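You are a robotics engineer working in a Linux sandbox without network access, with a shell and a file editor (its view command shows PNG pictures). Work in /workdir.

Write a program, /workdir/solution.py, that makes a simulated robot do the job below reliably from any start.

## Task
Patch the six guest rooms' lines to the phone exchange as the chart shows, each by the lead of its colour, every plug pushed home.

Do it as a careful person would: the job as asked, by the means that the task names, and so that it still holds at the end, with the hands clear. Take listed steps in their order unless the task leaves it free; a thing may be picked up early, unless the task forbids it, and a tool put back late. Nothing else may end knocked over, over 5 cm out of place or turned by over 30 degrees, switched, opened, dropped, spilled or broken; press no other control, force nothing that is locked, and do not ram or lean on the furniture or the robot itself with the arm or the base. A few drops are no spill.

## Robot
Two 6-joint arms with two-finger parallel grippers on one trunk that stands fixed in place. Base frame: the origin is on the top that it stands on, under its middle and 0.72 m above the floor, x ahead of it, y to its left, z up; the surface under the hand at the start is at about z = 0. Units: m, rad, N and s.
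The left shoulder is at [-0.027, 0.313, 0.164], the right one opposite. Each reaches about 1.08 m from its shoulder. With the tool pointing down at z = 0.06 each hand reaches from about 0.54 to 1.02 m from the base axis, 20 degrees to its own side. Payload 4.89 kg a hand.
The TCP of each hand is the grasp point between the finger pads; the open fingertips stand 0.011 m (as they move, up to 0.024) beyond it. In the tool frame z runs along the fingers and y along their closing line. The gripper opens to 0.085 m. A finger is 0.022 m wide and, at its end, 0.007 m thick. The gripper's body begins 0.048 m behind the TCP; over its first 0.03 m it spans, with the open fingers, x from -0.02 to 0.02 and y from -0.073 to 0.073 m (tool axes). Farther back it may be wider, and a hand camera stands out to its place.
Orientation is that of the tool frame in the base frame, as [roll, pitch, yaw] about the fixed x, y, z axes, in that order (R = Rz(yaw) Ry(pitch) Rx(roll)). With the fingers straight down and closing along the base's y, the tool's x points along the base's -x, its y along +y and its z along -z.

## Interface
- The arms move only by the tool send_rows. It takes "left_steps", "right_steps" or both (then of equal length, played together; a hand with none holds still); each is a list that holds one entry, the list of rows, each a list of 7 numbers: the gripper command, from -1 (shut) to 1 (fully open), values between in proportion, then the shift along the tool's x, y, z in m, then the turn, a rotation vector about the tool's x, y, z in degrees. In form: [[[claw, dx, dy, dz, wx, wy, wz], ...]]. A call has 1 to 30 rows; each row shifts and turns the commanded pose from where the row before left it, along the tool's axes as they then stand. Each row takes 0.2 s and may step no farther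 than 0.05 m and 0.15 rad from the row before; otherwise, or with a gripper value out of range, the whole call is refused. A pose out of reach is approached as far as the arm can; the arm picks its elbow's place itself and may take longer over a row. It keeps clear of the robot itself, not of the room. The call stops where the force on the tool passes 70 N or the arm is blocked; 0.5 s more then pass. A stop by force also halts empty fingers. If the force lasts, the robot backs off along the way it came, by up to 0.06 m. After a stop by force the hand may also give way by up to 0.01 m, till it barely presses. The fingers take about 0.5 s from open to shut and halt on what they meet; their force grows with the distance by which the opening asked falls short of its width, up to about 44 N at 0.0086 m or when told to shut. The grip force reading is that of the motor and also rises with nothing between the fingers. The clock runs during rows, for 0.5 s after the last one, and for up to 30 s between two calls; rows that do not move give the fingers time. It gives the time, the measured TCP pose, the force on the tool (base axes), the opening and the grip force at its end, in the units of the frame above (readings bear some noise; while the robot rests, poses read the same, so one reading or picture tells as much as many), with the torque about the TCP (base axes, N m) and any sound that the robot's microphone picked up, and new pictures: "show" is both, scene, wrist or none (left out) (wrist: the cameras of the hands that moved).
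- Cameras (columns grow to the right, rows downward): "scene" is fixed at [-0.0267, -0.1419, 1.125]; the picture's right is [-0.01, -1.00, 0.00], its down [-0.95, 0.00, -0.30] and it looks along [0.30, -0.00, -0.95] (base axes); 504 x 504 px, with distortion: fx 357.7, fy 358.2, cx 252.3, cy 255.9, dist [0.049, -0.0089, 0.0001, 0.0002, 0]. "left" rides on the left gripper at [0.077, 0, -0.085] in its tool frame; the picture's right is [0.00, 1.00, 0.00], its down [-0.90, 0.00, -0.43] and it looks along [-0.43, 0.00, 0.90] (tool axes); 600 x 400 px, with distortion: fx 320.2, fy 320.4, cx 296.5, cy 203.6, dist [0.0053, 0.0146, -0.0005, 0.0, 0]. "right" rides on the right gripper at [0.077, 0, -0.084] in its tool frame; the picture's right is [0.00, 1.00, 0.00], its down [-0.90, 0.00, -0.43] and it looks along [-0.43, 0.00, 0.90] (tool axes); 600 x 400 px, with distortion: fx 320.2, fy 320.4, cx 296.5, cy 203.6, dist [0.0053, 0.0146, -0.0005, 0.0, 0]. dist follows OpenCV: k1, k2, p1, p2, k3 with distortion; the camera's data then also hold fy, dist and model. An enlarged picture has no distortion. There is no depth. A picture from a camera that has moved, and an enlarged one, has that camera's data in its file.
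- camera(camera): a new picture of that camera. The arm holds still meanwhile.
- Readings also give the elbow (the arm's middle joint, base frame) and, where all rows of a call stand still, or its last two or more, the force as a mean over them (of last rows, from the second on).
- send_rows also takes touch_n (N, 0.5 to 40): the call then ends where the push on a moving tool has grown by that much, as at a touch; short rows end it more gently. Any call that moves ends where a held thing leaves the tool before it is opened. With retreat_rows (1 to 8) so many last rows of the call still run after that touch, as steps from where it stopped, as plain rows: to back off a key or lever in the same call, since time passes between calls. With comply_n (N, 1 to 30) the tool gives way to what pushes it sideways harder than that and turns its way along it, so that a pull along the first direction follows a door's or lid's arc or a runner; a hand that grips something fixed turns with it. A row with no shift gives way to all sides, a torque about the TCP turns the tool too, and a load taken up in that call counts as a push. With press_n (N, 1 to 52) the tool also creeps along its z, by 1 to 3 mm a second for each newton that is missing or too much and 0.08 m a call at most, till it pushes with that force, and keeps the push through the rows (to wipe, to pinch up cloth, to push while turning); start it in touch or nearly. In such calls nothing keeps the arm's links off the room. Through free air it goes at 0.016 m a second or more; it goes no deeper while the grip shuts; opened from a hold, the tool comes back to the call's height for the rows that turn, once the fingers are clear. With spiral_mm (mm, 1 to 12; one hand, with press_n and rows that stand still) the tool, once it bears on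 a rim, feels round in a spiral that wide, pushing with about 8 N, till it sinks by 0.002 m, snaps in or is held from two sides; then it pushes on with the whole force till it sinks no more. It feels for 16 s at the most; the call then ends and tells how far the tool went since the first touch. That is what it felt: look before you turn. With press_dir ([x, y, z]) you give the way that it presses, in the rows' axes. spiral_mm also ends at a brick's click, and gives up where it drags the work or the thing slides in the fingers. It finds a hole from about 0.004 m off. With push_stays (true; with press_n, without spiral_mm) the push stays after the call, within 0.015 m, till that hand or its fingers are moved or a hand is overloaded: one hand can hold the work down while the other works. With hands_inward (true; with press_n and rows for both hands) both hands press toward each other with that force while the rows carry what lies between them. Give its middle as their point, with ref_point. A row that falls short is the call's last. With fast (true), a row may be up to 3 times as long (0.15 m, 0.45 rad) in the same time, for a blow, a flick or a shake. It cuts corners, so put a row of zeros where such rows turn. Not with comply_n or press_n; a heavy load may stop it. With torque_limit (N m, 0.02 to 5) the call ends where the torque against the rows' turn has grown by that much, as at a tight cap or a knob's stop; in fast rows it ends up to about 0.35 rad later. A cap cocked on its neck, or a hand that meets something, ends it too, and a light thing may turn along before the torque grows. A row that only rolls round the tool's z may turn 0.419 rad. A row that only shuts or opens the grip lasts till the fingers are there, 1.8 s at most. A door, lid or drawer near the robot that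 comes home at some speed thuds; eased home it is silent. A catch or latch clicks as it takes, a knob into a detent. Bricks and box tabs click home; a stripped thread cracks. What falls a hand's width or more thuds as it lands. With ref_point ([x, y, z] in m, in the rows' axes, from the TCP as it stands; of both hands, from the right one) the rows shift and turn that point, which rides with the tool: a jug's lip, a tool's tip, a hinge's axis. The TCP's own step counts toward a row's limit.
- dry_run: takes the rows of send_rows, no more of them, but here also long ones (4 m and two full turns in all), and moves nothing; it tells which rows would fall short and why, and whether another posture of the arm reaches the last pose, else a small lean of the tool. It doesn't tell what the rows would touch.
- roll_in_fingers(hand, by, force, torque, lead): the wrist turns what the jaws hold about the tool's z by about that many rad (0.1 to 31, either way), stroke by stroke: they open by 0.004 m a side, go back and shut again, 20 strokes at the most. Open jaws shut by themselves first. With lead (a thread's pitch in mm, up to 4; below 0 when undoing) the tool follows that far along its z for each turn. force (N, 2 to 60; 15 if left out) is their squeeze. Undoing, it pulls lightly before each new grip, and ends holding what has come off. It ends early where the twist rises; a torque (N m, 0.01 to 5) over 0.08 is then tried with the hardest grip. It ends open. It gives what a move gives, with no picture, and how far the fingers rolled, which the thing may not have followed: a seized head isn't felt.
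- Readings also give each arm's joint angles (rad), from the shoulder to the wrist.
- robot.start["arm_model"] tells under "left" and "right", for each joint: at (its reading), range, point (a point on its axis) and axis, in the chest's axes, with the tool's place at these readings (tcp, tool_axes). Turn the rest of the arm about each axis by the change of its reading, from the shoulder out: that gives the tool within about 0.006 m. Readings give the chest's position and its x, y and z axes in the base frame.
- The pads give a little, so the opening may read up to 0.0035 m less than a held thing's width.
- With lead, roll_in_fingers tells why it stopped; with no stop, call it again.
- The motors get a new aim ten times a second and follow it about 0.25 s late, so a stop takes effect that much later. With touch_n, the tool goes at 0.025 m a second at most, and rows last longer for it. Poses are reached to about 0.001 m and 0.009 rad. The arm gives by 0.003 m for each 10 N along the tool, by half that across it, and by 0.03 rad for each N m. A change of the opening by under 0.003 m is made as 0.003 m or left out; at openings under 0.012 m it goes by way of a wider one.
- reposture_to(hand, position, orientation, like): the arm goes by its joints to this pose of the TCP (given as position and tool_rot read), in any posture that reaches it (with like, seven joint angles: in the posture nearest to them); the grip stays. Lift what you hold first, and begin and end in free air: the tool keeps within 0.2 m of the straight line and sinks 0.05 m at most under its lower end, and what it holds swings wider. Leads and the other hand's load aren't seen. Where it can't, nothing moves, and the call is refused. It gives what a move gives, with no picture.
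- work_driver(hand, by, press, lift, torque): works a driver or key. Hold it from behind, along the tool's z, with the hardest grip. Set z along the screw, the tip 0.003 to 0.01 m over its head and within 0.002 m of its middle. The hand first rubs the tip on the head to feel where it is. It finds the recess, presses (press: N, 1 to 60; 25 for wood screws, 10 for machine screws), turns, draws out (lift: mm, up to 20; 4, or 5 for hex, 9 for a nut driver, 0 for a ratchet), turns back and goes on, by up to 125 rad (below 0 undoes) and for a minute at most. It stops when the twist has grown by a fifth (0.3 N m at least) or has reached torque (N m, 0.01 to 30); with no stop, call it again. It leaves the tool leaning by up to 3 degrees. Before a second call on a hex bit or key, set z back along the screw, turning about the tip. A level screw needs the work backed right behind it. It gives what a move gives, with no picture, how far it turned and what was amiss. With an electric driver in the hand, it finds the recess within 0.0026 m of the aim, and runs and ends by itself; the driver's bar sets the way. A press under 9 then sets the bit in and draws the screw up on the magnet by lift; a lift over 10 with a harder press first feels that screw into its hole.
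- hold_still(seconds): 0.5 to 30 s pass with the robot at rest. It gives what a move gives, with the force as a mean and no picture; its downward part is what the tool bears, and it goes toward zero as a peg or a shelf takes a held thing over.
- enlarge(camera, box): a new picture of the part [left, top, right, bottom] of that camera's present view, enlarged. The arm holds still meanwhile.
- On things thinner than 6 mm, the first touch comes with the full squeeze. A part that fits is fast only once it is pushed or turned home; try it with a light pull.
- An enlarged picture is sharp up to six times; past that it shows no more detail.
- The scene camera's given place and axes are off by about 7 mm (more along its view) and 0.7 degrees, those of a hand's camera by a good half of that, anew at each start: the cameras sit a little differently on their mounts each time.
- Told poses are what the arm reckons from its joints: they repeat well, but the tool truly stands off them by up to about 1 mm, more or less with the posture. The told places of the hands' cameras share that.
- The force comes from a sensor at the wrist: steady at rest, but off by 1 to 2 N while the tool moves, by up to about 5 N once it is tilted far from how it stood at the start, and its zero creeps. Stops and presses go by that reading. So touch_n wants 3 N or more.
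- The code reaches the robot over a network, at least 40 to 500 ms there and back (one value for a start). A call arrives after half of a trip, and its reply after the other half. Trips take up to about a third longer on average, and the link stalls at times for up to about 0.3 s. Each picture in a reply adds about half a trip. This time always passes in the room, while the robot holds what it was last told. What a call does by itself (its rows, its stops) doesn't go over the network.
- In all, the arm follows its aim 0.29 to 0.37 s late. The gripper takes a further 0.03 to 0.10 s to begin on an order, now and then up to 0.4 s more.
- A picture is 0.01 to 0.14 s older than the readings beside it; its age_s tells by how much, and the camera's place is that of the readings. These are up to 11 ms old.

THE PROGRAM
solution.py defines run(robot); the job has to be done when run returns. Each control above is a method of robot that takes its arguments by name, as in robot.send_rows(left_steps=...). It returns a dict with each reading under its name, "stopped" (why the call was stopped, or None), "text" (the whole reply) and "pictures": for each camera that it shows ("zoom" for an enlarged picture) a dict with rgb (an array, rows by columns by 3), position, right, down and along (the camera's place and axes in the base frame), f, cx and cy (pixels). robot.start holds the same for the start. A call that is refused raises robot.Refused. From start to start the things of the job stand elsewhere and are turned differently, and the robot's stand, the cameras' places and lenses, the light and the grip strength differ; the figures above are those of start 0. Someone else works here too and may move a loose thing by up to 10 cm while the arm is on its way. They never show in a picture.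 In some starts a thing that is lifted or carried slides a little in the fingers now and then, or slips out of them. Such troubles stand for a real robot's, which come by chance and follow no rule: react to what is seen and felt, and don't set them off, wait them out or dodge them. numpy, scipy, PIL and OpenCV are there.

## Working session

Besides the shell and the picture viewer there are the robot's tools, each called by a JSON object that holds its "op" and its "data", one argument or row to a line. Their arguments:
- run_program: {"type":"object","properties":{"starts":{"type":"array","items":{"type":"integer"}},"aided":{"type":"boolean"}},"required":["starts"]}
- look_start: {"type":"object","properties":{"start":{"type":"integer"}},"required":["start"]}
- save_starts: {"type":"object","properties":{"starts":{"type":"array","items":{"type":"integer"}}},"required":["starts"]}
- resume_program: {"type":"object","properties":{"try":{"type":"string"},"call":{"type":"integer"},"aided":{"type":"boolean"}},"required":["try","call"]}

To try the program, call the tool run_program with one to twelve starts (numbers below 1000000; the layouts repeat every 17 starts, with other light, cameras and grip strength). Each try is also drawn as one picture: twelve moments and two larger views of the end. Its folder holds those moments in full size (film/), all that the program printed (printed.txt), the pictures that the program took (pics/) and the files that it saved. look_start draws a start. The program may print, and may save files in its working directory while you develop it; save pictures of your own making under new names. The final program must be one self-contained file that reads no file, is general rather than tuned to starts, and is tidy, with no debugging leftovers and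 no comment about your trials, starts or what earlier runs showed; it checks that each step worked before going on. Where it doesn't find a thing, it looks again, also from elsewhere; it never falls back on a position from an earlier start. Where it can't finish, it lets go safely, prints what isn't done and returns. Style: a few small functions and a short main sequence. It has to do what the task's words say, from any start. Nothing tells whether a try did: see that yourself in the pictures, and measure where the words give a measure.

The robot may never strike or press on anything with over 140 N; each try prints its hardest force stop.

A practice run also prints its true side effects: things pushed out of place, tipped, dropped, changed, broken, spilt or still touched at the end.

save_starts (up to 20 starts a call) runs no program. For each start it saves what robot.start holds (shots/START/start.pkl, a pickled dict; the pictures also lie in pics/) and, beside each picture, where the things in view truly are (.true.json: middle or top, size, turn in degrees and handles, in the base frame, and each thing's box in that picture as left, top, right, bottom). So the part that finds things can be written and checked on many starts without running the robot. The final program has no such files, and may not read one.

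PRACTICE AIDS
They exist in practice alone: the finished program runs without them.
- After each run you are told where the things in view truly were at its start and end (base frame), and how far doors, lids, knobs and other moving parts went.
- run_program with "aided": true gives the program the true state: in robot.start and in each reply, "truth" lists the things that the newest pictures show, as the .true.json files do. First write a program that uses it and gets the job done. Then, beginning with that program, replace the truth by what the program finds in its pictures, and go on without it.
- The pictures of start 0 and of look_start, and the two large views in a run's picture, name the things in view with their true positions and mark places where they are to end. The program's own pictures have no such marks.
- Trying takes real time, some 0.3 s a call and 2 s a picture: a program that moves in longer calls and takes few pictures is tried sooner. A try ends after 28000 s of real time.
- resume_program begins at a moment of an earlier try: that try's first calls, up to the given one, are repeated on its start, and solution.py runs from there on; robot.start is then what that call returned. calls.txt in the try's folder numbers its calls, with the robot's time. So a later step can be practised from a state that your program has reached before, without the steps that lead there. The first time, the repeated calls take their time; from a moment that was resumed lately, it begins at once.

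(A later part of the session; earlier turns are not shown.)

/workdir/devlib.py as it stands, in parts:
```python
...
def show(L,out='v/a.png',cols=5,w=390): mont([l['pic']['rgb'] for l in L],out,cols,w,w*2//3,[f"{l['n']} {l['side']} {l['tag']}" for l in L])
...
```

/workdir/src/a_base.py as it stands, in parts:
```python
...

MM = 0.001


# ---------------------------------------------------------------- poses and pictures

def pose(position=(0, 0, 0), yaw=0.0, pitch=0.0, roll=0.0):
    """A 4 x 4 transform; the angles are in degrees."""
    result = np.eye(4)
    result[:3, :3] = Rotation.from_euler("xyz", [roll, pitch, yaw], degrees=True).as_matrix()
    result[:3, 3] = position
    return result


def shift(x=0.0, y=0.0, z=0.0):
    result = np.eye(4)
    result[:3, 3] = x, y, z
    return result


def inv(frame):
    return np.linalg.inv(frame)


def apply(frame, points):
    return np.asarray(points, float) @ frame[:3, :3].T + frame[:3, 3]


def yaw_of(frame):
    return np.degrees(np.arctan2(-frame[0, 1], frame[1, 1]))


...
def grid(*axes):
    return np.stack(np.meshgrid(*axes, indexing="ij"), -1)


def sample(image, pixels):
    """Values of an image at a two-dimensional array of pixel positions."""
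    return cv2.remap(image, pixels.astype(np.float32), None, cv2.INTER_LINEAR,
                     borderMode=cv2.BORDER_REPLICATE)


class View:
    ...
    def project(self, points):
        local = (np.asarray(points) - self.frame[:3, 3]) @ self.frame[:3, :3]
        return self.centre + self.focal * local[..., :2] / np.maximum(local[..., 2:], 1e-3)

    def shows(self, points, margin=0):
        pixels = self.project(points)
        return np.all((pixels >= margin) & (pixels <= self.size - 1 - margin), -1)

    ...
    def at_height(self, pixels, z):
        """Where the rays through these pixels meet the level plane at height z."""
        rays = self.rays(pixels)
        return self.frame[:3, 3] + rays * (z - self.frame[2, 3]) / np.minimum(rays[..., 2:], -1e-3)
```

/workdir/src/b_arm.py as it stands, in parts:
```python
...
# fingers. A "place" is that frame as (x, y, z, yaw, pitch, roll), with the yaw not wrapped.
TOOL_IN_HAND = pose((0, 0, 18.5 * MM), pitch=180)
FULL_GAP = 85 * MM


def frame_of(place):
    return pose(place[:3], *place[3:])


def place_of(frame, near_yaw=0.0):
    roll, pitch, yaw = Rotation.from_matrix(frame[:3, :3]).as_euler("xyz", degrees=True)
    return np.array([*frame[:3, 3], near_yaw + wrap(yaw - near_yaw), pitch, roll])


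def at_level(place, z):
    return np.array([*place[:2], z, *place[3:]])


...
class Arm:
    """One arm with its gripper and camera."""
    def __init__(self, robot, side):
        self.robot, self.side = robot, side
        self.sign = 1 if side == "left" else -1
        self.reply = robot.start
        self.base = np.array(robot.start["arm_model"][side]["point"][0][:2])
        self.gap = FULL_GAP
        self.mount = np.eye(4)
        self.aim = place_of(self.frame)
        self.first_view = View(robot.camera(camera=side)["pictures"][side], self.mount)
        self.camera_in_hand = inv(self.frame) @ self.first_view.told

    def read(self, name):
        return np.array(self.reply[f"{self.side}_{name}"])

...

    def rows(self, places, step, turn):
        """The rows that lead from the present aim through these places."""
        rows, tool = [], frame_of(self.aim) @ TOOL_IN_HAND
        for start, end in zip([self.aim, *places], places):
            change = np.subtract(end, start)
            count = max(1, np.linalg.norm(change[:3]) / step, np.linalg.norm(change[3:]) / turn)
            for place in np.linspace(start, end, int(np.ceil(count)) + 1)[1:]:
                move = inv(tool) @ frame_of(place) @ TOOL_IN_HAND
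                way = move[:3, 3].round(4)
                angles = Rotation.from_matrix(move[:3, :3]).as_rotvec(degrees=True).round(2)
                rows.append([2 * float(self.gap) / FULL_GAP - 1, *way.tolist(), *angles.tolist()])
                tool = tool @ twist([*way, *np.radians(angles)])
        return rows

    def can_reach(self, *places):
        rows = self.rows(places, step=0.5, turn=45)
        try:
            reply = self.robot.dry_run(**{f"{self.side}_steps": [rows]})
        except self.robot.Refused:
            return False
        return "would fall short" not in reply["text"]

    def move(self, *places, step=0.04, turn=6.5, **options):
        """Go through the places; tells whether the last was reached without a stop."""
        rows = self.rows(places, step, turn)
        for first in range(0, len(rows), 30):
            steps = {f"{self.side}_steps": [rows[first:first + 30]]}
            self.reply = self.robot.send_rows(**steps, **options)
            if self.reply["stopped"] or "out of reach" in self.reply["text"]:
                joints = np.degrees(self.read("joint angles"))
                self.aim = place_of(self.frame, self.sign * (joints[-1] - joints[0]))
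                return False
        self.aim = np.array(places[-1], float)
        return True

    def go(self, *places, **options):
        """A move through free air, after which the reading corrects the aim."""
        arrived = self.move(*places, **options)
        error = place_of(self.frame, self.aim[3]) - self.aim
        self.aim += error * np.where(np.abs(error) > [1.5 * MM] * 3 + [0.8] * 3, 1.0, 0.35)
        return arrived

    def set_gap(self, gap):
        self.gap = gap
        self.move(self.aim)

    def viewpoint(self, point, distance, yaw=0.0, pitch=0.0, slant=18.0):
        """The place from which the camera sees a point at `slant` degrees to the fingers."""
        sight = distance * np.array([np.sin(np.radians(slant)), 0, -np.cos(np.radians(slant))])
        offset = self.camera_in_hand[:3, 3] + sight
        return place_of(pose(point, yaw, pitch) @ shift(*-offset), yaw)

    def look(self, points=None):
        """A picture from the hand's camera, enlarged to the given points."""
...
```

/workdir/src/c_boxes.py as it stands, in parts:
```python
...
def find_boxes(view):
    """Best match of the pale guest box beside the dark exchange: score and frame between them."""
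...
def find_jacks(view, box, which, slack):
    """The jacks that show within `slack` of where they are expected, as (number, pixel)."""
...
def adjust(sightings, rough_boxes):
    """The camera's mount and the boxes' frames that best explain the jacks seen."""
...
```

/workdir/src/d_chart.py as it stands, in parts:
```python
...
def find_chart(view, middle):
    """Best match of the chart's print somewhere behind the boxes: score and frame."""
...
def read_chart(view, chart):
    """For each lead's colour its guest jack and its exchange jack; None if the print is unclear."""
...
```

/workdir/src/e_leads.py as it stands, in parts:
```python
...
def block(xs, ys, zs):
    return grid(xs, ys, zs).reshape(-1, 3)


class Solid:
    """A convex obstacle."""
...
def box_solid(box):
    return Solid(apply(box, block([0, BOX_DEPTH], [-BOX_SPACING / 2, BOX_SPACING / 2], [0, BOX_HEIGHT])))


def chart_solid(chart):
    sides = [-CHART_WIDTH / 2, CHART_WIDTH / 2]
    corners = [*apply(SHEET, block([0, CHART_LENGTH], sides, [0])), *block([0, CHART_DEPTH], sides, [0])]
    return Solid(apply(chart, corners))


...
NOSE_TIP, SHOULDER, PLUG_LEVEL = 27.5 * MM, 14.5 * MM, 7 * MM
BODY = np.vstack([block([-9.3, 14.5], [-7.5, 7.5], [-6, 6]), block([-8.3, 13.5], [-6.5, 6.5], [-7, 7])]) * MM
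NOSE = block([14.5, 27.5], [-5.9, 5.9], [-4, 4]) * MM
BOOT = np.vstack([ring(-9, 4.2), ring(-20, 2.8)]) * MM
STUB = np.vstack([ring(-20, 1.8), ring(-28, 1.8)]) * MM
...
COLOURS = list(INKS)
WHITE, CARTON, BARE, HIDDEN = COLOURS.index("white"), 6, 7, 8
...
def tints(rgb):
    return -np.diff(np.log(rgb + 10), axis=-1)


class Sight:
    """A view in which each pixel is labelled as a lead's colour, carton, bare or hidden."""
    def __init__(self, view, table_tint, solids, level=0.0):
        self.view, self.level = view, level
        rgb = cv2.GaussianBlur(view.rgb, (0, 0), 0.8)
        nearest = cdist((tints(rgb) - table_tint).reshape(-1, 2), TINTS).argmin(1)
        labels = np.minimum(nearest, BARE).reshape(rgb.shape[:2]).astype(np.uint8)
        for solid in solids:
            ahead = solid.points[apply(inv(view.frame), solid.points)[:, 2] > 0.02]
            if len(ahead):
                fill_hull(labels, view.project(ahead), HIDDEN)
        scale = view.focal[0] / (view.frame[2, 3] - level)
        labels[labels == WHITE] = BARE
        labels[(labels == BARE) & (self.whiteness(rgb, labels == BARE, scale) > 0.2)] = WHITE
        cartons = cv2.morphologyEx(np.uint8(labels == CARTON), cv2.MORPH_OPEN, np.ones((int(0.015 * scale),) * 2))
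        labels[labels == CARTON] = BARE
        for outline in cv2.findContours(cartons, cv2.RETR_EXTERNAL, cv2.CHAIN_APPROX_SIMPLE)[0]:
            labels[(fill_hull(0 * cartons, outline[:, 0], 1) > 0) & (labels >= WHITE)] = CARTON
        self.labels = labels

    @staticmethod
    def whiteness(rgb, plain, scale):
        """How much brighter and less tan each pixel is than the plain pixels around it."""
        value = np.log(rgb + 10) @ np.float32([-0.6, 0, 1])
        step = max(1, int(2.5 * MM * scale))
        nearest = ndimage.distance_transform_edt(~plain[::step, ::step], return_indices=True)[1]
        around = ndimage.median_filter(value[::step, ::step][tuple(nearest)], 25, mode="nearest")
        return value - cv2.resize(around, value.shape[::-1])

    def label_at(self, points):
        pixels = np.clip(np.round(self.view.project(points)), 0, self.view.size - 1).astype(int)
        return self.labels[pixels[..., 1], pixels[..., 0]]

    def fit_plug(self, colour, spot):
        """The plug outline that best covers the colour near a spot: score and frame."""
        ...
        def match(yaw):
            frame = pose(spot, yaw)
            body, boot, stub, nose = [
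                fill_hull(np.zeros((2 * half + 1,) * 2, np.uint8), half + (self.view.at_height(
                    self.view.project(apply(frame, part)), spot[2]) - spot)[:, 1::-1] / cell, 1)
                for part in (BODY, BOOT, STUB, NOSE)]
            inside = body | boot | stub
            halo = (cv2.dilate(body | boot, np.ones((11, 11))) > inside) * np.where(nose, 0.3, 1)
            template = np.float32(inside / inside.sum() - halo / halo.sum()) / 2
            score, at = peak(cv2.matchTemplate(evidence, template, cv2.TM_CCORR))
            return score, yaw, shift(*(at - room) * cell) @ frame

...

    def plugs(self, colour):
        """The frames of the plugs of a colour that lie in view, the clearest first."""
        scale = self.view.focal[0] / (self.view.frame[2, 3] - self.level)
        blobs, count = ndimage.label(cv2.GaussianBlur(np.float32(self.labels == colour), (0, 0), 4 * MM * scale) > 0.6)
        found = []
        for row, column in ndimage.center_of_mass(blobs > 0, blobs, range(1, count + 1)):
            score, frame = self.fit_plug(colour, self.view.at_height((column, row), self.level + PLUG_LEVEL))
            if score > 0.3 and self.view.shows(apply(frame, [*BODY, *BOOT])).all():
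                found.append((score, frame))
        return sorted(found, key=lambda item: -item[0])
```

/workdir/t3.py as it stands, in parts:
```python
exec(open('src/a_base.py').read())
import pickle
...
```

```bash
cd /workdir && python3 - <<'E'
s=open('src/e_leads.py').read()
s=s.replace('''        labels[labels == WHITE] = BARE
        labels[(labels == BARE) & (self.whiteness(rgb, labels == BARE, scale) > 0.2)] = WHITE
        cartons = cv2.morphologyEx(np.uint8(labels == CARTON), cv2.MORPH_OPEN, np.ones((int(0.015 * scale),) * 2))
''','''        labels[labels == WHITE] = BARE
        plain = (labels == BARE) & ~ndimage.binary_dilation(labels < WHITE, iterations=3)
        labels[plain & (self.whiteness(rgb, plain) > 0.2)] = WHITE
        cartons = cv2.morphologyEx(np.uint8(labels == CARTON), cv2.MORPH_OPEN, self.disc(0.02))
''')
s=s.replace("        scale = view.focal[0] / (view.frame[2, 3] - level)\n","")
s=s.replace("        self.view, self.level = view, level\n","        self.view, self.level = view, level\n        self.scale = view.focal[0] / (view.frame[2, 3] - level)\n")
s=s.replace('''    @staticmethod
    def whiteness(rgb, plain, scale):''','''    def disc(self, width):
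        return cv2.getStructuringElement(cv2.MORPH_ELLIPSE, (int(width * self.scale) | 1,) * 2)

    def whiteness(self, rgb, plain):''').replace("2.5 * MM * scale","2.5 * MM * self.scale")
s=s[:s.index("    def plugs(self, colour):")]+'''    def plugs(self, colour):
        """The plugs of a colour that lie in full view."""
        cover = cv2.GaussianBlur(np.float32(self.labels == colour), (0, 0), 4 * MM * self.scale)
        blobs, count = ndimage.label(cover > 0.55)
        found = []
        for row, column in ndimage.maximum_position(cover, blobs, range(1, count + 1)):
            score, frame = self.fit_plug(colour, self.view.at_height((column, row), self.level + PLUG_LEVEL))
            if score > 0.55 and self.view.shows(apply(frame, [*NOSE, *BODY, *STUB])).all():
                found.append(Plug(colour, frame, score, self))
        return [plug for plug in found
                if not any(other.score > plug.score and apart(plug.frame, other.frame) < 0.012 for other in found)]

    def breaks(self, colour):
        """How often a lead passes under another one."""
        mask = np.uint8(self.labels == colour)
        pieces, count = ndimage.label(mask, np.ones((3, 3)))
        long = [max(mask[area].shape) > 0.02 * self.scale for area in ndimage.find_objects(pieces)]
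        joined = cv2.dilate(np.uint8([False, *long])[pieces], self.disc(0.016))
        return sum(long) - ndimage.label(joined)[1]


@dataclass(eq=False)
class Plug:
    colour: int
    frame: np.ndarray
    score: float = 1.0
    sight: Sight = None
'''
s=s.replace("        self.labels = labels\n","        self.labels = labels\n        self.plugs = [plug for colour in range(len(COLOURS)) for plug in self.find_plugs(colour)]\n").replace("def plugs(self","def find_plugs(self")
s=s.replace("np.where(nose, 0.3, 1)","np.where(nose, colour != WHITE, 1)")
open('src/e_leads.py','w').write(s)
s=open('src/a_base.py').read()
s=s.replace('''def yaw_of(''','''def apart(frame, other):
    return np.linalg.norm(frame[:3, 3] - other[:3, 3])


def yaw_of(''')
s=s.replace('''MM = 0.001
''','''MM = 0.001


class Trouble(Exception):
    """A step did not work."""
''')
open('src/a_base.py','w').write(s)
s=open('src/b_arm.py').read()
s=s.replace("18.5 * MM","21 * MM")
s=s.replace('''    def rows(self''','''    def place_for(self, frame):
        """The frame as a place, with the yaw that keeps the wrist within its range."""
        x, y = apply(frame, WRIST)[:2] - self.base
        heading = np.arctan2(y, x) + self.sign * np.arcsin(min(1, WRIST_OFFSET / np.hypot(x, y)))
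        return place_of(frame, np.degrees(heading))

    def rows(self''')
s=s.replace("FULL_GAP = 85 * MM\n","FULL_GAP = 85 * MM\nWRIST, WRIST_OFFSET = (0, 0, 0.26), 0.127\n")
s=s.replace('''            self.reply = self.robot.send_rows(**steps, **options)
''','''            self.reply = self.robot.send_rows(**steps, **options)
            self.heard += " ".join(line for line in self.reply["text"].splitlines() if "heard" in line)
''')
s=s.replace('''        self.mount = np.eye(4)
''','''        self.heard = ""
        self.mount, self.boxes, self.table_tint = np.eye(4), None, None
''')
open('src/b_arm.py','w').write(s)
E
cat > src/f_desk.py <<'E'


# ---------------------------------------------------------------- moving about the desk

TRAVEL_LEVEL, LANE, BASE_RADIUS = 0.085, -0.06, 0.215
LOOKING_GAP = 60 * MM


def hand_outline(gap):
    """Points on the fingers, gripper, wrist and camera, in the hand's frame."""
    inner = gap / 2 / MM
    heights, depths, widths = np.transpose([
        (-2.5, 11, inner + 7), (20, 11, inner + 8), (35, 12, inner + 14), (44, 19, inner + 31), (55, 20, inner + 33),
        (88, 25, 68), (105, 38, 68), (120, 40, 45), (190, 42, 42), (210, 55, 55), (330, 60, 60)])
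    points = [block([-105, -80, -55], [-25, 0, 25], [85, 110, 135])]
    for z in [*np.arange(-2.5, 110, 6), *np.arange(120, 331, 30)]:
        ys = np.linspace(inner if z < 70 else 0, np.interp(z, heights, widths), 3)
        points.append(block(np.linspace(-1, 1, 4) * np.interp(z, heights, depths), [*ys, *-ys], [z]))
    return np.vstack(points) * MM


def clearance(points, solids):
    return min((solid.distance(points).min() for solid in solids), default=1.0)


def round_base(arm, corners):
    """Places along the corners, pushed out where the wrist would come too near its own base."""
    places = [corners[0]]
    for start, end in zip(corners, corners[1:]):
        places += list(np.linspace(start, end, int(np.linalg.norm((end - start)[:2]) / 0.07) + 2)[1:])
    for place in places[1:-1]:
        away = apply(frame_of(place), WRIST)[:2] - arm.base
        place[:2] += away * max(0, BASE_RADIUS / np.linalg.norm(away) - 1)
    return places


class Desk:
    """The two arms, of which one works at a time, and what stands on the desk."""

    def __init__(self, robot):
        self.arms = [Arm(robot, side) for side in ("left", "right")]
        self.working = set(self.arms)
        self.middle, self.solids = shift(0.3), []
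        self.last_seen = {}

    def nearest_first(self, point):
        return sorted(self.arms, key=lambda arm: -arm.sign * apply(inv(self.middle), point)[1])

    def in_lane(self, place, level):
        """The place drawn back to the lane in front of the boxes."""
        x, y, _ = apply(inv(self.middle), place[:3])
        return np.array([*apply(self.middle, (min(x, LANE), y, 0))[:2], level, *place[3:]])

    def route(self, arm, goal, then=(), carrying=False):
        """Places that lead the hand clear of everything to the goal, or None."""
        first, last = (at_level(place, max(place[2], TRAVEL_LEVEL)) for place in (arm.aim, goal))
        low = min(first[2], last[2])
        ways = [[self.in_lane(first, low), self.in_lane(last, low)], [at_level(first, low), at_level(last, low)], []]
        outline = hand_outline(arm.gap)
        for way in ways if carrying else ways[::-1]:
            places = [*round_base(arm, [first, *way, last]), goal]
            room = [clearance(apply(frame_of(place), outline), self.solids) for place in places]
            if min(room) >= min(0.012, room[0], room[-1]) - 2 * MM and arm.can_reach(*places, *then):
                return places
        return None

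    def travel(self, arm, goal):
        places = self.route(arm, goal)
        return places is not None and arm.go(*places)

    def park(self, arm):
        rest = np.array([0.27, arm.sign * 0.15, 0.6, 0, 0, 0])
        if self.travel(arm, rest) or self.travel(arm, rest + [0.08, arm.sign * 0.15, -0.1, 0, 0, 0]):
            self.working.discard(arm)

    def use(self, arm):
        """Make room for an arm by parking the other one."""
        for other in self.working - {arm}:
            self.park(other)
        self.working.add(arm)

    def survey(self, point, size=0.15, level=0.0):
        """A look from above at the desk within `size` of a point, or None if no camera gets there."""
        for arm, (yaw, pitch) in itertools.product(self.nearest_first(point), ((0, 0), (0, 20), (0, 40), (-90, 0), (90, 0))):
            self.use(arm)
            arm.gap = LOOKING_GAP
            place = arm.viewpoint((*point[:2], level), 0.38, yaw, pitch, 15)
            if clearance(apply(frame_of(place), hand_outline(arm.gap)), self.solids) > 0.02 and self.travel(arm, place):
                view = arm.look(apply(pose((*point[:2], level), yaw), [(-size, 0, 0), (size, 0, 0)]))
                if arm.table_tint is None:
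                    around = grid(*[np.linspace(-0.08, 0.08, 40)] * 2, [0])[:, :, 0] + point
                    arm.table_tint = np.median(tints(sample(view.rgb, view.project(around))), (0, 1))
                sight = Sight(view, arm.table_tint, self.solids[2:] if level else self.solids, level)
                self.last_seen.update({plug.colour: plug.frame[:3, 3] for plug in sight.plugs})
                return sight
        return None


# ---------------------------------------------------------------- getting to know the desk

def raise_arms(desk):
    for arm in sorted(desk.arms, key=lambda arm: arm.sign * arm.aim[1]):
        arm.go(at_level(arm.aim, max(arm.aim[2], 0.33)), (0.36, arm.sign * 0.36, 0.5, 0, 0, 0))


def locate_boxes(desk):
    """Find the boxes from above, looking again until they are in the middle of the picture."""
    arm = desk.arms[0]
    for y in (0, 0.15, -0.12):
        middle = shift(0.3, y)
        for _ in range(3):
            arm.go(arm.viewpoint(apply(middle, (0.04, 0, BOX_HEIGHT)), 0.40, slant=15))
            guess, (score, middle) = middle, find_boxes(arm.look())
            print('boxes', round(score, 2), middle[:2, 3], yaw_of(middle))  # DEV
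            if score > 0.45 and apart(guess, middle) < 0.03:
                desk.middle = middle
                boxes = [middle @ shift(y=side * BOX_SPACING / 2) for side in (1, -1)]
                desk.solids = [box_solid(box) for box in boxes]
                return boxes
    raise Trouble("the jack boxes were not found")


def calibrate(desk, arm, boxes):
    """Look at the jacks from several sides to learn the camera's mount and the boxes' frames."""
    sightings, arm.boxes = [], boxes
    for which in (GUESTS, EXCHANGE)[::arm.sign]:
        for yaw, pitch, distance in ((0, -20, 0.24), (-35, -15, 0.2), (0, 0, 0.2), (35, -15, 0.2)):
            row = apply(arm.boxes[which], block([0], [-0.125, 0.125], [0.01, 0.06]))
            if any(desk.travel(arm, arm.viewpoint(row.mean(0), distance, yaw, lean, 28)) for lean in (pitch, 0)):
                view = arm.look(row)
                sightings.append((view, which, find_jacks(view, arm.boxes[which], which, 0.02)))
                arm.mount, arm.boxes, _ = adjust(sightings, boxes)
    sightings = [(view, which, find_jacks(view, arm.boxes[which], which, 3 * MM)) for view, which, _ in sightings]
    arm.mount, arm.boxes, misfit = adjust(sightings, boxes)
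    print('calibrated', arm.side, [len(s[2]) for s in sightings], round(misfit, 2), [b[:3, 3] for b in arm.boxes])  # DEV
    if sum(len(jacks) for _, _, jacks in sightings) < 12 or misfit > 1.5:
        raise Trouble(f"the {arm.side} camera did not make out the jacks")
    desk.solids[:2] = map(box_solid, arm.boxes)


def study_chart(desk, arm):
    """Read the chart, looking again until it is in the middle of the picture and clear."""
    for y in (0, 0.1, -0.1):
        chart = desk.middle @ shift(0.18, y)
        for _ in range(3):
            arm.gap = FULL_GAP
            centre = apply(chart @ SHEET, (0.15, 0, 0))
            any(desk.travel(arm, arm.viewpoint(centre, 0.40, 0, pitch, 19)) for pitch in (-30, -20, -10))
            view = arm.look()
            guess, (score, chart) = chart, find_chart(view, desk.middle)
            plan = read_chart(view, chart)
            print('chart', round(score, 2), chart[:2, 3], yaw_of(chart), plan)  # DEV
            if plan and score > 0.62:
                desk.solids[2:] = [chart_solid(chart)]
                return {COLOURS.index(colour): jacks for colour, jacks in plan.items()}
    raise Trouble("the chart could not be read")


def order_leads(desk):
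    """Look over both sides of the desk; the leads' colours, side by side and uppermost first."""
    breaks = np.zeros(len(COLOURS))
    for x, y in ((-0.08, -0.37), (0.14, -0.37), (0.14, 0.37), (-0.08, 0.37))[::1]:
        sight = desk.survey(apply(desk.middle, (x, y, 0)))
        breaks += [sight.breaks(colour) if sight else 0 for colour in range(len(COLOURS))]
    sides = {colour: apply(inv(desk.middle), point)[1] for colour, point in desk.last_seen.items()}
    print('breaks', dict(zip(COLOURS, breaks.tolist())))  # DEV
    return sorted(range(len(COLOURS)), key=lambda colour: (sides.get(colour, -1) < 0, breaks[colour], abs(sides.get(colour, 1))))
E
cat > src/g_work.py <<'E'


# ---------------------------------------------------------------- taking a plug

# Two ways to hold a plug so that it can go into a jack, as the hand's frame in the plug's.
UPRIGHT = np.eye(4)
REVERSED = pose((-3 * MM, 0, 0), pitch=7) @ pose(yaw=180)
HOVER = shift(z=0.08)
PLUG_GAPS = 14.2 * MM, 16.2 * MM
SEARCH_SPOTS = [(x, y, 0) for x in (-0.28, -0.08, 0.12, 0.3) for y in (-0.6, -0.37, -0.12, 0.12, 0.37, 0.6)]


@dataclass(frozen=True)
class Jack:
    box: int
    number: int

    def frame(self, arm, depth=NOSE_TIP - SHOULDER):
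        """The frame of a plug whose nose is so deep in this jack."""
        return arm.boxes[self.box] @ shift(*JACKS[self.number]) @ shift(depth - NOSE_TIP)

    def approach(self, arm, grip):
        """The places by which a hand comes down in front of this jack."""
        return [arm.place_for(shift(z=z) @ self.frame(arm, -4 * MM) @ grip) for z in (TRAVEL_LEVEL - 0.03, 0)]

    def __str__(self):
        return f"room 11{self.number + 1}" if self.box == GUESTS else f"exchange {'ABCDEF'[self.number]}"


@dataclass
class Grasp:
    cost: float
    plug: Plug
    frame: np.ndarray
    grip: np.ndarray
    gap: float


def grasps(desk, plug, wanted):
    """The ways in which a hand fits around a plug; those with the wanted grip cost least."""
    others = [other for other in plug.sight.plugs if other is not plug] if plug.sight else []
    neighbours = [Solid(apply(other.frame, [*NOSE, *BODY, *BOOT])) for other in others]
    leaning = [pose(pitch=pitch) @ pose(yaw=yaw) for yaw in (0, 180) for pitch in (0, 12, -12, 25, -25, 38, -38)]
    for gap in (30 * MM, 24 * MM, 19 * MM):
        outline = hand_outline(gap)
        beside = block(np.arange(-13, 14, 2), [*range(-22, -9, 2), *range(10, 23, 2)], [0]) * MM
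        clutter = np.mean(plug.sight.label_at(apply(plug.frame, beside)) <= WHITE) if plug.sight else 0
        for grip, roll in itertools.product([wanted, *leaning], (0, 10, -10, 20, -20, 30, -30)):
            tilted = plug.frame @ pose(roll=roll)
            lowest = apply(tilted @ grip, outline)[:, 2].min() - plug.frame[2, 3] + PLUG_LEVEL
            raised = shift(z=max(0, 2 * MM - lowest) / tilted[2, 2]) @ grip
            points = apply(tilted @ raised, outline)
            if raised[2, 3] > 9 * MM or clearance(points, desk.solids) < 3 * MM or meets_carton(plug.sight, points):
                continue
            squeeze = max(0, 3 - clearance(points, neighbours) / MM)
            tilt = abs(roll) + np.degrees(np.arccos(grip[2, 2])) * (grip is not wanted)
            cost = (2 * (grip is not wanted) + tilt / 20 + (grip[1, 1] < 0) / 2 + (30 - gap / MM) / 30
                    + squeeze / 3 + 2 * clutter + 6 * max(0, 0.85 - plug.score))
            yield Grasp(cost, plug, tilted @ raised, raised, gap)


def meets_carton(sight, points):
    """Whether a low point stands where both the foot and the top of a carton show."""
    if sight is None:
        return False
    low = points[points[:, 2] < 0.066] * [1, 1, 0]
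    return np.any((sight.label_at(low + [0, 0, 0.012]) == CARTON) & (sight.label_at(low + [0, 0, 0.05]) == CARTON))


def choose(desk, arm, options):
    """The cheapest grasp that the arm reaches, with the route to the place above it."""
    tried = []
    for grasp in sorted(options, key=lambda grasp: grasp.cost):
        wrist = apply(grasp.frame, WRIST)
        if np.linalg.norm(wrist[:2] - arm.base) < 0.2 or any(np.allclose(grasp.frame, frame, atol=0.01) for frame in tried):
            continue
        tried.append(grasp.frame)
        arm.gap, place = grasp.gap, arm.place_for(grasp.frame)
        places = desk.route(arm, place_of(grasp.frame @ HOVER, place[3]), then=[place])
        if places is not None:
            return grasp, places
        if len(tried) == 25:
            break
    raise Trouble("no hand fits around the plug")


def hover_over(desk, arm, plugs, wanted):
    """Bring the hand above the handiest plug, looking again until the grasp is settled."""
    options = [grasp for plug in plugs for grasp in grasps(desk, plug, wanted)]
    for grasp in options:
        grasp.cost += desk.failures(grasp) - 8 * abs(apply(inv(desk.middle), grasp.plug.frame[:3, 3])[1])
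    grasp, places = choose(desk, arm, options)
    for _ in range(3):
        if not arm.go(*places):
            raise Trouble("the hand did not get above the plug")
        aimed = grasp.plug
        if aimed.sight is None:
            return grasp
        arm.robot.tag = 'hover'  # DEV
        sight = desk.see(arm, arm.look(apply(aimed.frame, block([-0.045, 0.045], [-0.08, 0.08], [0]))), aimed.sight.level)
        near = [plug for plug in sight.plugs if plug.colour == aimed.colour and apart(plug.frame, aimed.frame) < 0.015]
        if not near:
            raise Trouble("the plug is no longer there")
        options = list(grasps(desk, near[0], wanted))
        for option in options:
            option.cost += desk.failures(option)
        before, (grasp, places) = grasp, choose(desk, arm, options)
        print('  grasp', arm.side, round(grasp.cost, 2), 'score', round(grasp.plug.score, 2), place_of(grasp.frame), grasp.gap, arm.robot.error(grasp.plug))  # DEV
        if np.allclose(grasp.frame, before.frame, atol=0.25):
            break
    arm.go(*places)
    return grasp


def holds_plug(arm):
    return PLUG_GAPS[0] < arm.read("finger_gap") < PLUG_GAPS[1]


def take(desk, arm, grasp):
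    """Go down, shut the fingers on the plug and lift it."""
    above, place = arm.aim.copy(), place_of(grasp.frame, arm.aim[3])
    desk.tried.append(grasp)
    down = arm.go(place, step=5 * MM, touch_n=8)
    if down:
        arm.set_gap(0)
    print('  took', down, arm.read("finger_gap"), arm.read("gripper_force"))  # DEV
    if down and holds_plug(arm):
        arm.go(above, step=0.02)
        return
    arm.set_gap(grasp.gap)
    arm.go(above, step=0.02)
    raise Trouble("the fingers did not shut on the plug alone")


def loose_plugs(desk, colour):
    """Look for a lead's loose plugs: where it was last seen, then farther and farther from there."""
    last = desk.last_seen.get(colour, desk.middle[:3, 3])
    spots = sorted(apply(desk.middle, SEARCH_SPOTS), key=lambda spot: np.linalg.norm(spot - last))
    for spot in [last, *spots[:8]]:
        sight = desk.survey(spot)
        plugs = [plug for plug in sight.plugs if plug.colour == colour] if sight else []
        if plugs:
            return plugs
    raise Trouble("no loose plug was found")


# ---------------------------------------------------------------- plugging in

def carry(desk, arm, goal, then=()):
    places = desk.route(arm, goal, then, carrying=True)
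    if places is not None and not (arm.go(*places, step=0.025) and holds_plug(arm)):
        raise Trouble("the plug did not arrive in the fingers")
    return places is not None


def rest_on_box(desk, arm, colour, grip, jack):
    """Lay the plug flat on a box near its jack, so that either hand can take it anew."""
    y = apply(inv(desk.middle), jack.frame(arm)[:3, 3])[1]
    for inward in (0, 0.04, 0.08, 0.12, 0.16, 0.2):
        spot = desk.middle @ shift(0.05, np.sign(y) * (min(abs(y), 0.18) - inward), BOX_HEIGHT + PLUG_LEVEL)
        above, down = (arm.place_for(shift(z=z) @ spot @ grip) for z in (0.02, 0))
        if carry(desk, arm, above, [down]):
            arm.go(down, step=3 * MM, touch_n=5)
            let_go(arm, 0.04)
            return Plug(colour, spot)
    raise Trouble("no box top is in reach")


def let_go(arm, rise):
    arm.set_gap(24 * MM)
    arm.go(place_of(frame_of(arm.aim) @ shift(z=rise), arm.aim[3]), step=0.02)


def see_grip(arm, colour, grip):
    arm.robot.tag = 'held'  # DEV
    arm.look(apply(arm.frame @ inv(grip), [(-0.034, 0, 0), (0.04, 0, 0)]))
    arm.robot.note(grip=grip, colour=colour)  # DEV
    return grip


def push(arm, jack, grip, offset, depth):
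    """Aim the nose so deep into the jack; how deep it got and how hard it is pushed."""
    goal = jack.frame(arm, depth) @ shift(0, *offset) @ grip
    arm.move(place_of(goal, arm.aim[3]), step=2 * MM)
    reached = (inv(jack.frame(arm, 0)) @ arm.frame @ inv(grip))[0, 3]
    force = -arm.read("ft_force") @ jack.frame(arm)[:3, 0]
    print(f'    push {np.array(offset) / MM} {depth / MM:.1f} -> {reached / MM:.1f}', arm.read("ft_force"), arm.heard)  # DEV
    return reached, force


def push_home(arm, jack, grip):
    """Feel for the jack, then push harder and harder until the plug snaps in."""
    for offset in np.array([(0, 0), (0, 2), (0, -2), (1.5, 0), (-1.5, 0)]) * MM:
        arm.heard = ""
        _, idle = push(arm, jack, grip, offset, -3 * MM)
        reached, force = push(arm, jack, grip, offset, 6 * MM)
        if force - idle < 12:
            for depth in (20 * MM, 24 * MM, 28 * MM):
                reached, force = push(arm, jack, grip, offset, depth)
                if "snap" in arm.heard:
                    push(arm, jack, grip, offset, reached)
                    return True
                if reached < 4 * MM:
                    break
        push(arm, jack, grip, offset, -3 * MM)
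    return False


def plug_in(desk, arm, colour, grip, jack):
    """Take the held plug to its jack and push it home; tells whether this grip allowed that."""
    above, front = jack.approach(arm, grip)
    room = clearance(apply(jack.frame(arm) @ grip, hand_outline(15 * MM)), desk.solids)
    if room < 0 or grip[2, 2] < 0.95 or not carry(desk, arm, above, [front]):
        return False
    grip = see_grip(arm, colour, grip)
    above, front = jack.approach(arm, grip)
    if arm.go(above, front, step=5 * MM, touch_n=8) and push_home(arm, jack, grip):
        let_go(arm, 0.06)
        return True
    arm.go(above, step=0.01)
    return False


def hand_for(desk, jack):
    """An arm and a grip with which a plug can be put into this jack."""
    for grip, arm in itertools.product((UPRIGHT, REVERSED), sorted(desk.arms, key=lambda arm: arm not in desk.working)):
        desk.use(arm)
        above, front = jack.approach(arm, grip)
        if desk.route(arm, above, [front]) is not None:
            return arm, grip
    raise Trouble("no hand reaches the jack")


def connect(desk, colour, jack):
    """Put a loose plug of this colour into the jack."""
    plugs = loose_plugs(desk, colour)
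    arm, grip = next(iter(desk.working)), UPRIGHT
    for _ in range(3):
        grasp = hover_over(desk, arm, plugs, grip)
        take(desk, arm, grasp)
        if plug_in(desk, arm, colour, grasp.grip, jack):
            return
        plugs = [rest_on_box(desk, arm, colour, grasp.grip, jack)]
        arm, grip = hand_for(desk, jack)
    raise Trouble("the plug would not go in")


def set_down(desk):
    """Lower whatever a hand still holds until it rests, and let go."""
    for arm in desk.arms:
        if arm.gap == 0:
            if arm.read("finger_gap") > 1 * MM:
                arm.go(at_level(arm.aim, 0.01), step=5 * MM, touch_n=5)
            let_go(arm, 0.06)


def run(robot):
    robot = Tap(robot)  # DEV
    desk = Desk(robot)
    robot.desk = desk  # DEV
    left, right = desk.arms
    raise_arms(desk)
    calibrate(desk, left, locate_boxes(desk))
    plan = study_chart(desk, left)
    desk.use(right)
    calibrate(desk, right, left.boxes)
    todo = [(colour, Jack(box, plan[colour][box])) for colour in order_leads(desk)
            for box in (GUESTS, EXCHANGE)[::desk.nearest_first(desk.last_seen.get(colour, (0, 0, 0)))[0].sign]]
    for _ in range(2):
        for colour, jack in list(todo):
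            for _ in range(2):
                try:
                    print(f'{COLOURS[colour]} -> {jack}  call {robot.n} t {robot.state["time"]}')  # DEV
                    connect(desk, colour, jack)
                    todo.remove((colour, jack))
                    break
                except Trouble as trouble:
                    print(f"TROUBLE {COLOURS[colour]} lead to {jack}: {trouble}")
                    set_down(desk)
    desk.survey(apply(desk.middle, (-0.03, 0, 0)), 0.17)
    for arm in list(desk.working):
        desk.park(arm)
    print('LEFT', todo)
E
cat > src/dev_log.py <<'E'


import pickle, time, builtins
_out = open('out.txt', 'w')
np.set_printoptions(precision=4, suppress=True, linewidth=200)
def print(*a, **k):
    builtins.print(*a, **k, file=_out, flush=True)
class Tap:
    """Dev wrapper: logs calls and pictures."""
    def __init__(s, robot):
        s.r = robot; s.start = robot.start; s.Refused = robot.Refused; s.n = 0; s.tag = ''; s.state = {k: v for k, v in robot.start.items() if k not in ('pictures', 'text')}
        s.f = open('log.pkl', 'wb'); s.truth = robot.start.get('truth'); s.desk = None; s.dry = open('dry.txt', 'w')
    def note(s, **k):
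        pickle.dump(dict(n=s.n, tag=s.tag, **k), s.f); s.f.flush()
    def error(s, plug):
        T = [pose(t['centre'], t['yaw']+90) @ shift(-.004) for t in s.truth or [] if COLOURS[plug.colour]+' phone' in t['name'] and 'yaw' in t]
        if not T: return ''
        d = inv(min(T, key=lambda F: apart(F, plug.frame))) @ plug.frame
        return 'err ' + str(np.r_[d[:3, 3]*1e3, yaw_of(d)].round(1))
    def __getattr__(s, name):
        fn = getattr(s.r, name)
        def call(**k):
            o = fn(**k); s.n += 1
            if 'time' in o: s.state = {a: v for a, v in o.items() if a not in ('pictures', 'text', 'truth')}
            if name in ('camera', 'enlarge'):
                p = dict(list(o['pictures'].values())[0]); s.truth = o.get('truth')
                p['rgb'] = cv2.imencode('.png', p['rgb'])[1]; x = {}
                if s.desk:
                    a = s.desk.arms[k['camera'] == 'right']
                    x = dict(mount=a.mount, boxes=a.boxes, tint=a.table_tint, hand=a.frame, solids=[(q.planes, q.points.astype(np.float32)) for q in s.desk.solids])
                s.note(pic=p, side=k['camera'], state=s.state, truth=o.get('truth'), **x); s.tag = ''
            elif name == 'dry_run':
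                if 'fall short' in o['text']: builtins.print(s.n, o['text'][:230], file=s.dry, flush=True)
            else:
                if o['stopped'] or 'out of reach' in o['text']:
                    print('   !!', s.n, [l[:200] for l in o['text'].split('\n') if 'stopped' in l or 'out of reach' in l])
                for l in o['text'].split('\n'):
                    if 'heard' in l and l.strip() != 'heard: snap': print('   !!', s.n, l)
            return o
        return call
E
python3 - <<'E'
s=open('/workdir/src/f_desk.py').read()
s=s.replace('''                sight = Sight(view, arm.table_tint, self.solids[2:] if level else self.solids, level)
                self.last_seen.update({plug.colour: plug.frame[:3, 3] for plug in sight.plugs})
                return sight
        return None
''','''                return self.see(arm, view, level)
        return None

    def see(self, arm, view, level):
        sight = Sight(view, arm.table_tint, self.solids[2:] if level else self.solids, level)
        seated = view.project([Jack(box, number).frame(arm)[:3, 3] for box in (GUESTS, EXCHANGE) for number in range(6)])
        sight.plugs = [plug for plug in sight.plugs
                       if np.linalg.norm(seated - view.project(plug.frame[:3, 3]), axis=1).min() > 6 * MM * sight.scale]
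        self.last_seen.update({plug.colour: plug.frame[:3, 3] for plug in sight.plugs})
        return sight

    def failures(self, grasp):
        return sum(apart(grasp.frame, earlier.frame) < 0.01 for earlier in self.tried if earlier.plug.colour == grasp.plug.colour)
''').replace("self.last_seen = {}","self.last_seen, self.tried = {}, []")
s=s.replace("                view = arm.look(apply(pose((*point","                arm.robot.tag = 'survey'  # DEV\n                view = arm.look(apply(pose((*point")
s=s.replace("((-0.08, -0.37), (0.14, -0.37), (0.14, 0.37), (-0.08, 0.37))[::1]","((0.14, -0.37), (-0.08, -0.37), (0.14, 0.37), (-0.08, 0.37))")
open('/workdir/src/f_desk.py','w').write(s)
E
cat > mk.sh <<'E'
cd /workdir; cat src/[a-z]_*.py src/dev_log.py > solution.py; python3 -c "import ast;ast.parse(open('solution.py').read())"
E
sh mk.sh; python3 -m pyflakes solution.py 2>&1 | head
```

```text
python3.13: No module named pyflakes
```

{"op": "run_program", "data": {
  "starts": [0,3,11],
  "aided": true
}}

```text
start 0: the program ran to its end; ended at 877 s after 635 calls; force stops 0; side effects: none; picture: runs/011_start0/film.png
truly, at the start (base frame, m): red patch lead middle [0.367, -0.47, 0.003]; red phone plug middle [0.491, -0.455, 0.007], turned -94.0 degrees; red phone plug middle [0.489, -0.489, 0.007], turned -94.0 degrees; yellow patch lead middle [0.204, 0.278, 0.003]; yellow phone plug middle [0.317, 0.334, 0.007], turned -72.0 degrees; yellow phone plug middle [0.327, 0.301, 0.007], turned -72.0 degrees; green patch lead middle [0.234, -0.487, 0.003]; green phone plug middle [0.343, -0.423, 0.007], turned -72.0 degrees; green phone plug middle [0.356, -0.455, 0.007], turned -67.0 degrees; blue patch lead middle [0.371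, 0.198, 0.003]; blue phone plug middle [0.475, 0.265, 0.007], turned -58.0 degrees; blue phone plug middle [0.493, 0.236, 0.007], turned -58.0 degrees; white patch lead middle [0.22, -0.561, 0.004]; white phone plug middle [0.338, -0.614, 0.007], turned -122.0 degrees; white phone plug middle [0.314, -0.639, 0.007], turned -116.0 degrees; purple patch lead middle [0.186, 0.111, 0.003]
truly, at the end (base frame, m): red patch lead middle [0.285, -0.146, 0.046]; red phone plug middle [0.413, 0.006, 0.051], turned -49.0 degrees; red phone plug middle [0.253, -0.347, 0.016], turned 154.0 degrees; yellow patch lead middle [0.201, -0.079, 0.022]; yellow phone plug middle [0.294, 0.021, 0.03], turned -89.0 degrees; yellow phone plug middle [0.294, -0.177, 0.03], turned -91.0 degrees; green patch lead middle [0.279, -0.237, 0.043]; green phone plug middle [0.346, -0.059, 0.074], turned -85.0 degrees; green phone plug middle [0.294, -0.321, 0.03], turned -90.0 degrees; blue patch lead middle [0.251, -0.114, 0.025]; blue phone plug middle [0.294, -0.051, 0.03], turned -90.0 degrees; blue phone plug middle [0.294, -0.249, 0.03], turned -90.0 degrees; white patch lead middle [0.172, -0.349, 0.008]; white phone plug middle [0.285, -0.399, 0.007], turned -120.0 degrees; white phone plug middle [0.294, -0.357, 0.03], turned -90.0 degrees; purple patch lead middle [0.194, -0.205, 0.016]

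start 3: the program ran to its end; ended at 909 s after 584 calls; force stops 1, the hardest at 70 N; side effects: none; picture: runs/011_start3/film.png
truly, at the start (base frame, m): red patch lead middle [0.218, -0.208, 0.003]; red phone plug middle [0.344, -0.206, 0.007], turned -97.0 degrees; red phone plug middle [0.34, -0.24, 0.007], turned -97.0 degrees; yellow patch lead middle [0.182, 0.61, 0.003]; yellow phone plug middle [0.306, 0.63, 0.007], turned -89.0 degrees; yellow phone plug middle [0.307, 0.596, 0.007], turned -89.0 degrees; green patch lead middle [0.257, -0.092, 0.003]; green phone plug middle [0.378, -0.126, 0.007], turned -114.0 degrees; green phone plug middle [0.364, -0.158, 0.007], turned -114.0 degrees; blue patch lead middle [0.4, 0.409, 0.003]; blue phone plug middle [0.522, 0.438, 0.007], turned -84.0 degrees; blue phone plug middle [0.526, 0.405, 0.007], turned -84.0 degrees; white patch lead middle [0.372, -0.269, 0.003]; white phone plug middle [0.497, -0.254, 0.007], turned -91.0 degrees; white phone plug middle [0.496, -0.288, 0.007], turned -91.0 degrees; purple patch lead middle [0.258, 0.524, 0.003]
truly, at the end (base frame, m): red patch lead middle [0.186, 0.241, 0.012]; red phone plug middle [0.295, 0.357, 0.03], turned -90.0 degrees; red phone plug middle [0.282, 0.095, 0.008], turned -127.0 degrees; yellow patch lead middle [0.2, 0.22, 0.012]; yellow phone plug middle [0.294, 0.321, 0.03], turned -89.0 degrees; yellow phone plug middle [0.294, 0.123, 0.03], turned 89.0 degrees; green patch lead middle [0.223, 0.136, 0.024]; green phone plug middle [0.294, 0.285, 0.03], turned -89.0 degrees; green phone plug middle [0.294, -0.02, 0.03], turned -92.0 degrees; blue patch lead middle [0.259, 0.356, 0.015]; blue phone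 plug middle [0.295, 0.249, 0.03], turned -90.0 degrees; blue phone plug middle [0.413, 0.386, 0.008], turned -48.0 degrees; white patch lead middle [0.179, 0.104, 0.009]; white phone plug middle [0.294, 0.213, 0.03], turned -90.0 degrees; white phone plug middle [0.254, -0.061, 0.007], turned -149.0 degrees; purple patch lead middle [0.256, 0.493, 0.003]

start 11: the program ran to its end; ended at 1069 s after 1114 calls; force stops 3, the hardest at 237 N; side effects: phones yellow lead is still touched; picture: runs/011_start11/film.png
truly, at the start (base frame, m): red patch lead middle [0.253, -0.238, 0.003]; red phone plug middle [0.374, -0.211, 0.007], turned -81.0 degrees; red phone plug middle [0.38, -0.244, 0.007], turned -81.0 degrees; yellow patch lead middle [0.281, 0.539, 0.003]; yellow phone plug middle [0.403, 0.569, 0.007], turned -84.0 degrees; yellow phone plug middle [0.407, 0.535, 0.007], turned -84.0 degrees; green patch lead middle [0.042, -0.121, 0.003]; green phone plug middle [0.167, -0.107, 0.007], turned -91.0 degrees; green phone plug middle [0.166, -0.141, 0.007], turned -91.0 degrees; blue patch lead middle [0.311, 0.488, 0.004]; blue phone plug middle [0.438, 0.5, 0.007], turned -88.0 degrees; blue phone plug middle [0.433, 0.466, 0.007], turned -90.0 degrees; white patch lead middle [0.16, -0.286, 0.003]; white phone plug middle [0.284, -0.264, 0.007], turned -87.0 degrees; white phone plug middle [0.285, -0.298, 0.007], turned -87.0 degrees; purple patch lead middle [0.287, 0.425, 0.003]
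truly, at the end (base frame, m): red patch lead middle [0.149, 0.191, 0.042]; red phone plug middle [0.069, 0.026, 0.008], turned -171.0 degrees; red phone plug middle [0.256, 0.353, 0.071], turned -148.0 degrees; yellow patch lead middle [0.155, 0.327, 0.004]; yellow phone plug middle [0.172, 0.203, 0.008], turned -167.0 degrees; yellow phone plug middle [0.187, 0.214, 0.008], turned -152.0 degrees; green patch lead middle [0.115, 0.101, 0.022]; green phone plug middle [0.194, -0.021, 0.03], turned -91.0 degrees; green phone plug middle [0.172, 0.255, 0.016], turned 1.0 degrees; blue patch lead middle [0.168, 0.215, 0.007]; blue phone plug middle [0.194, 0.051, 0.03], turned -90.0 degrees; blue phone plug middle [0.183, 0.428, 0.007], turned -12.0 degrees; white patch lead middle [0.101, 0.146, 0.021]; white phone plug middle [0.175, 0.232, 0.031], turned -8.0 degrees; white phone plug middle [0.194, 0.213, 0.03], turned -90.0 degrees; purple patch lead middle [0.159, 0.171, 0.026]
```

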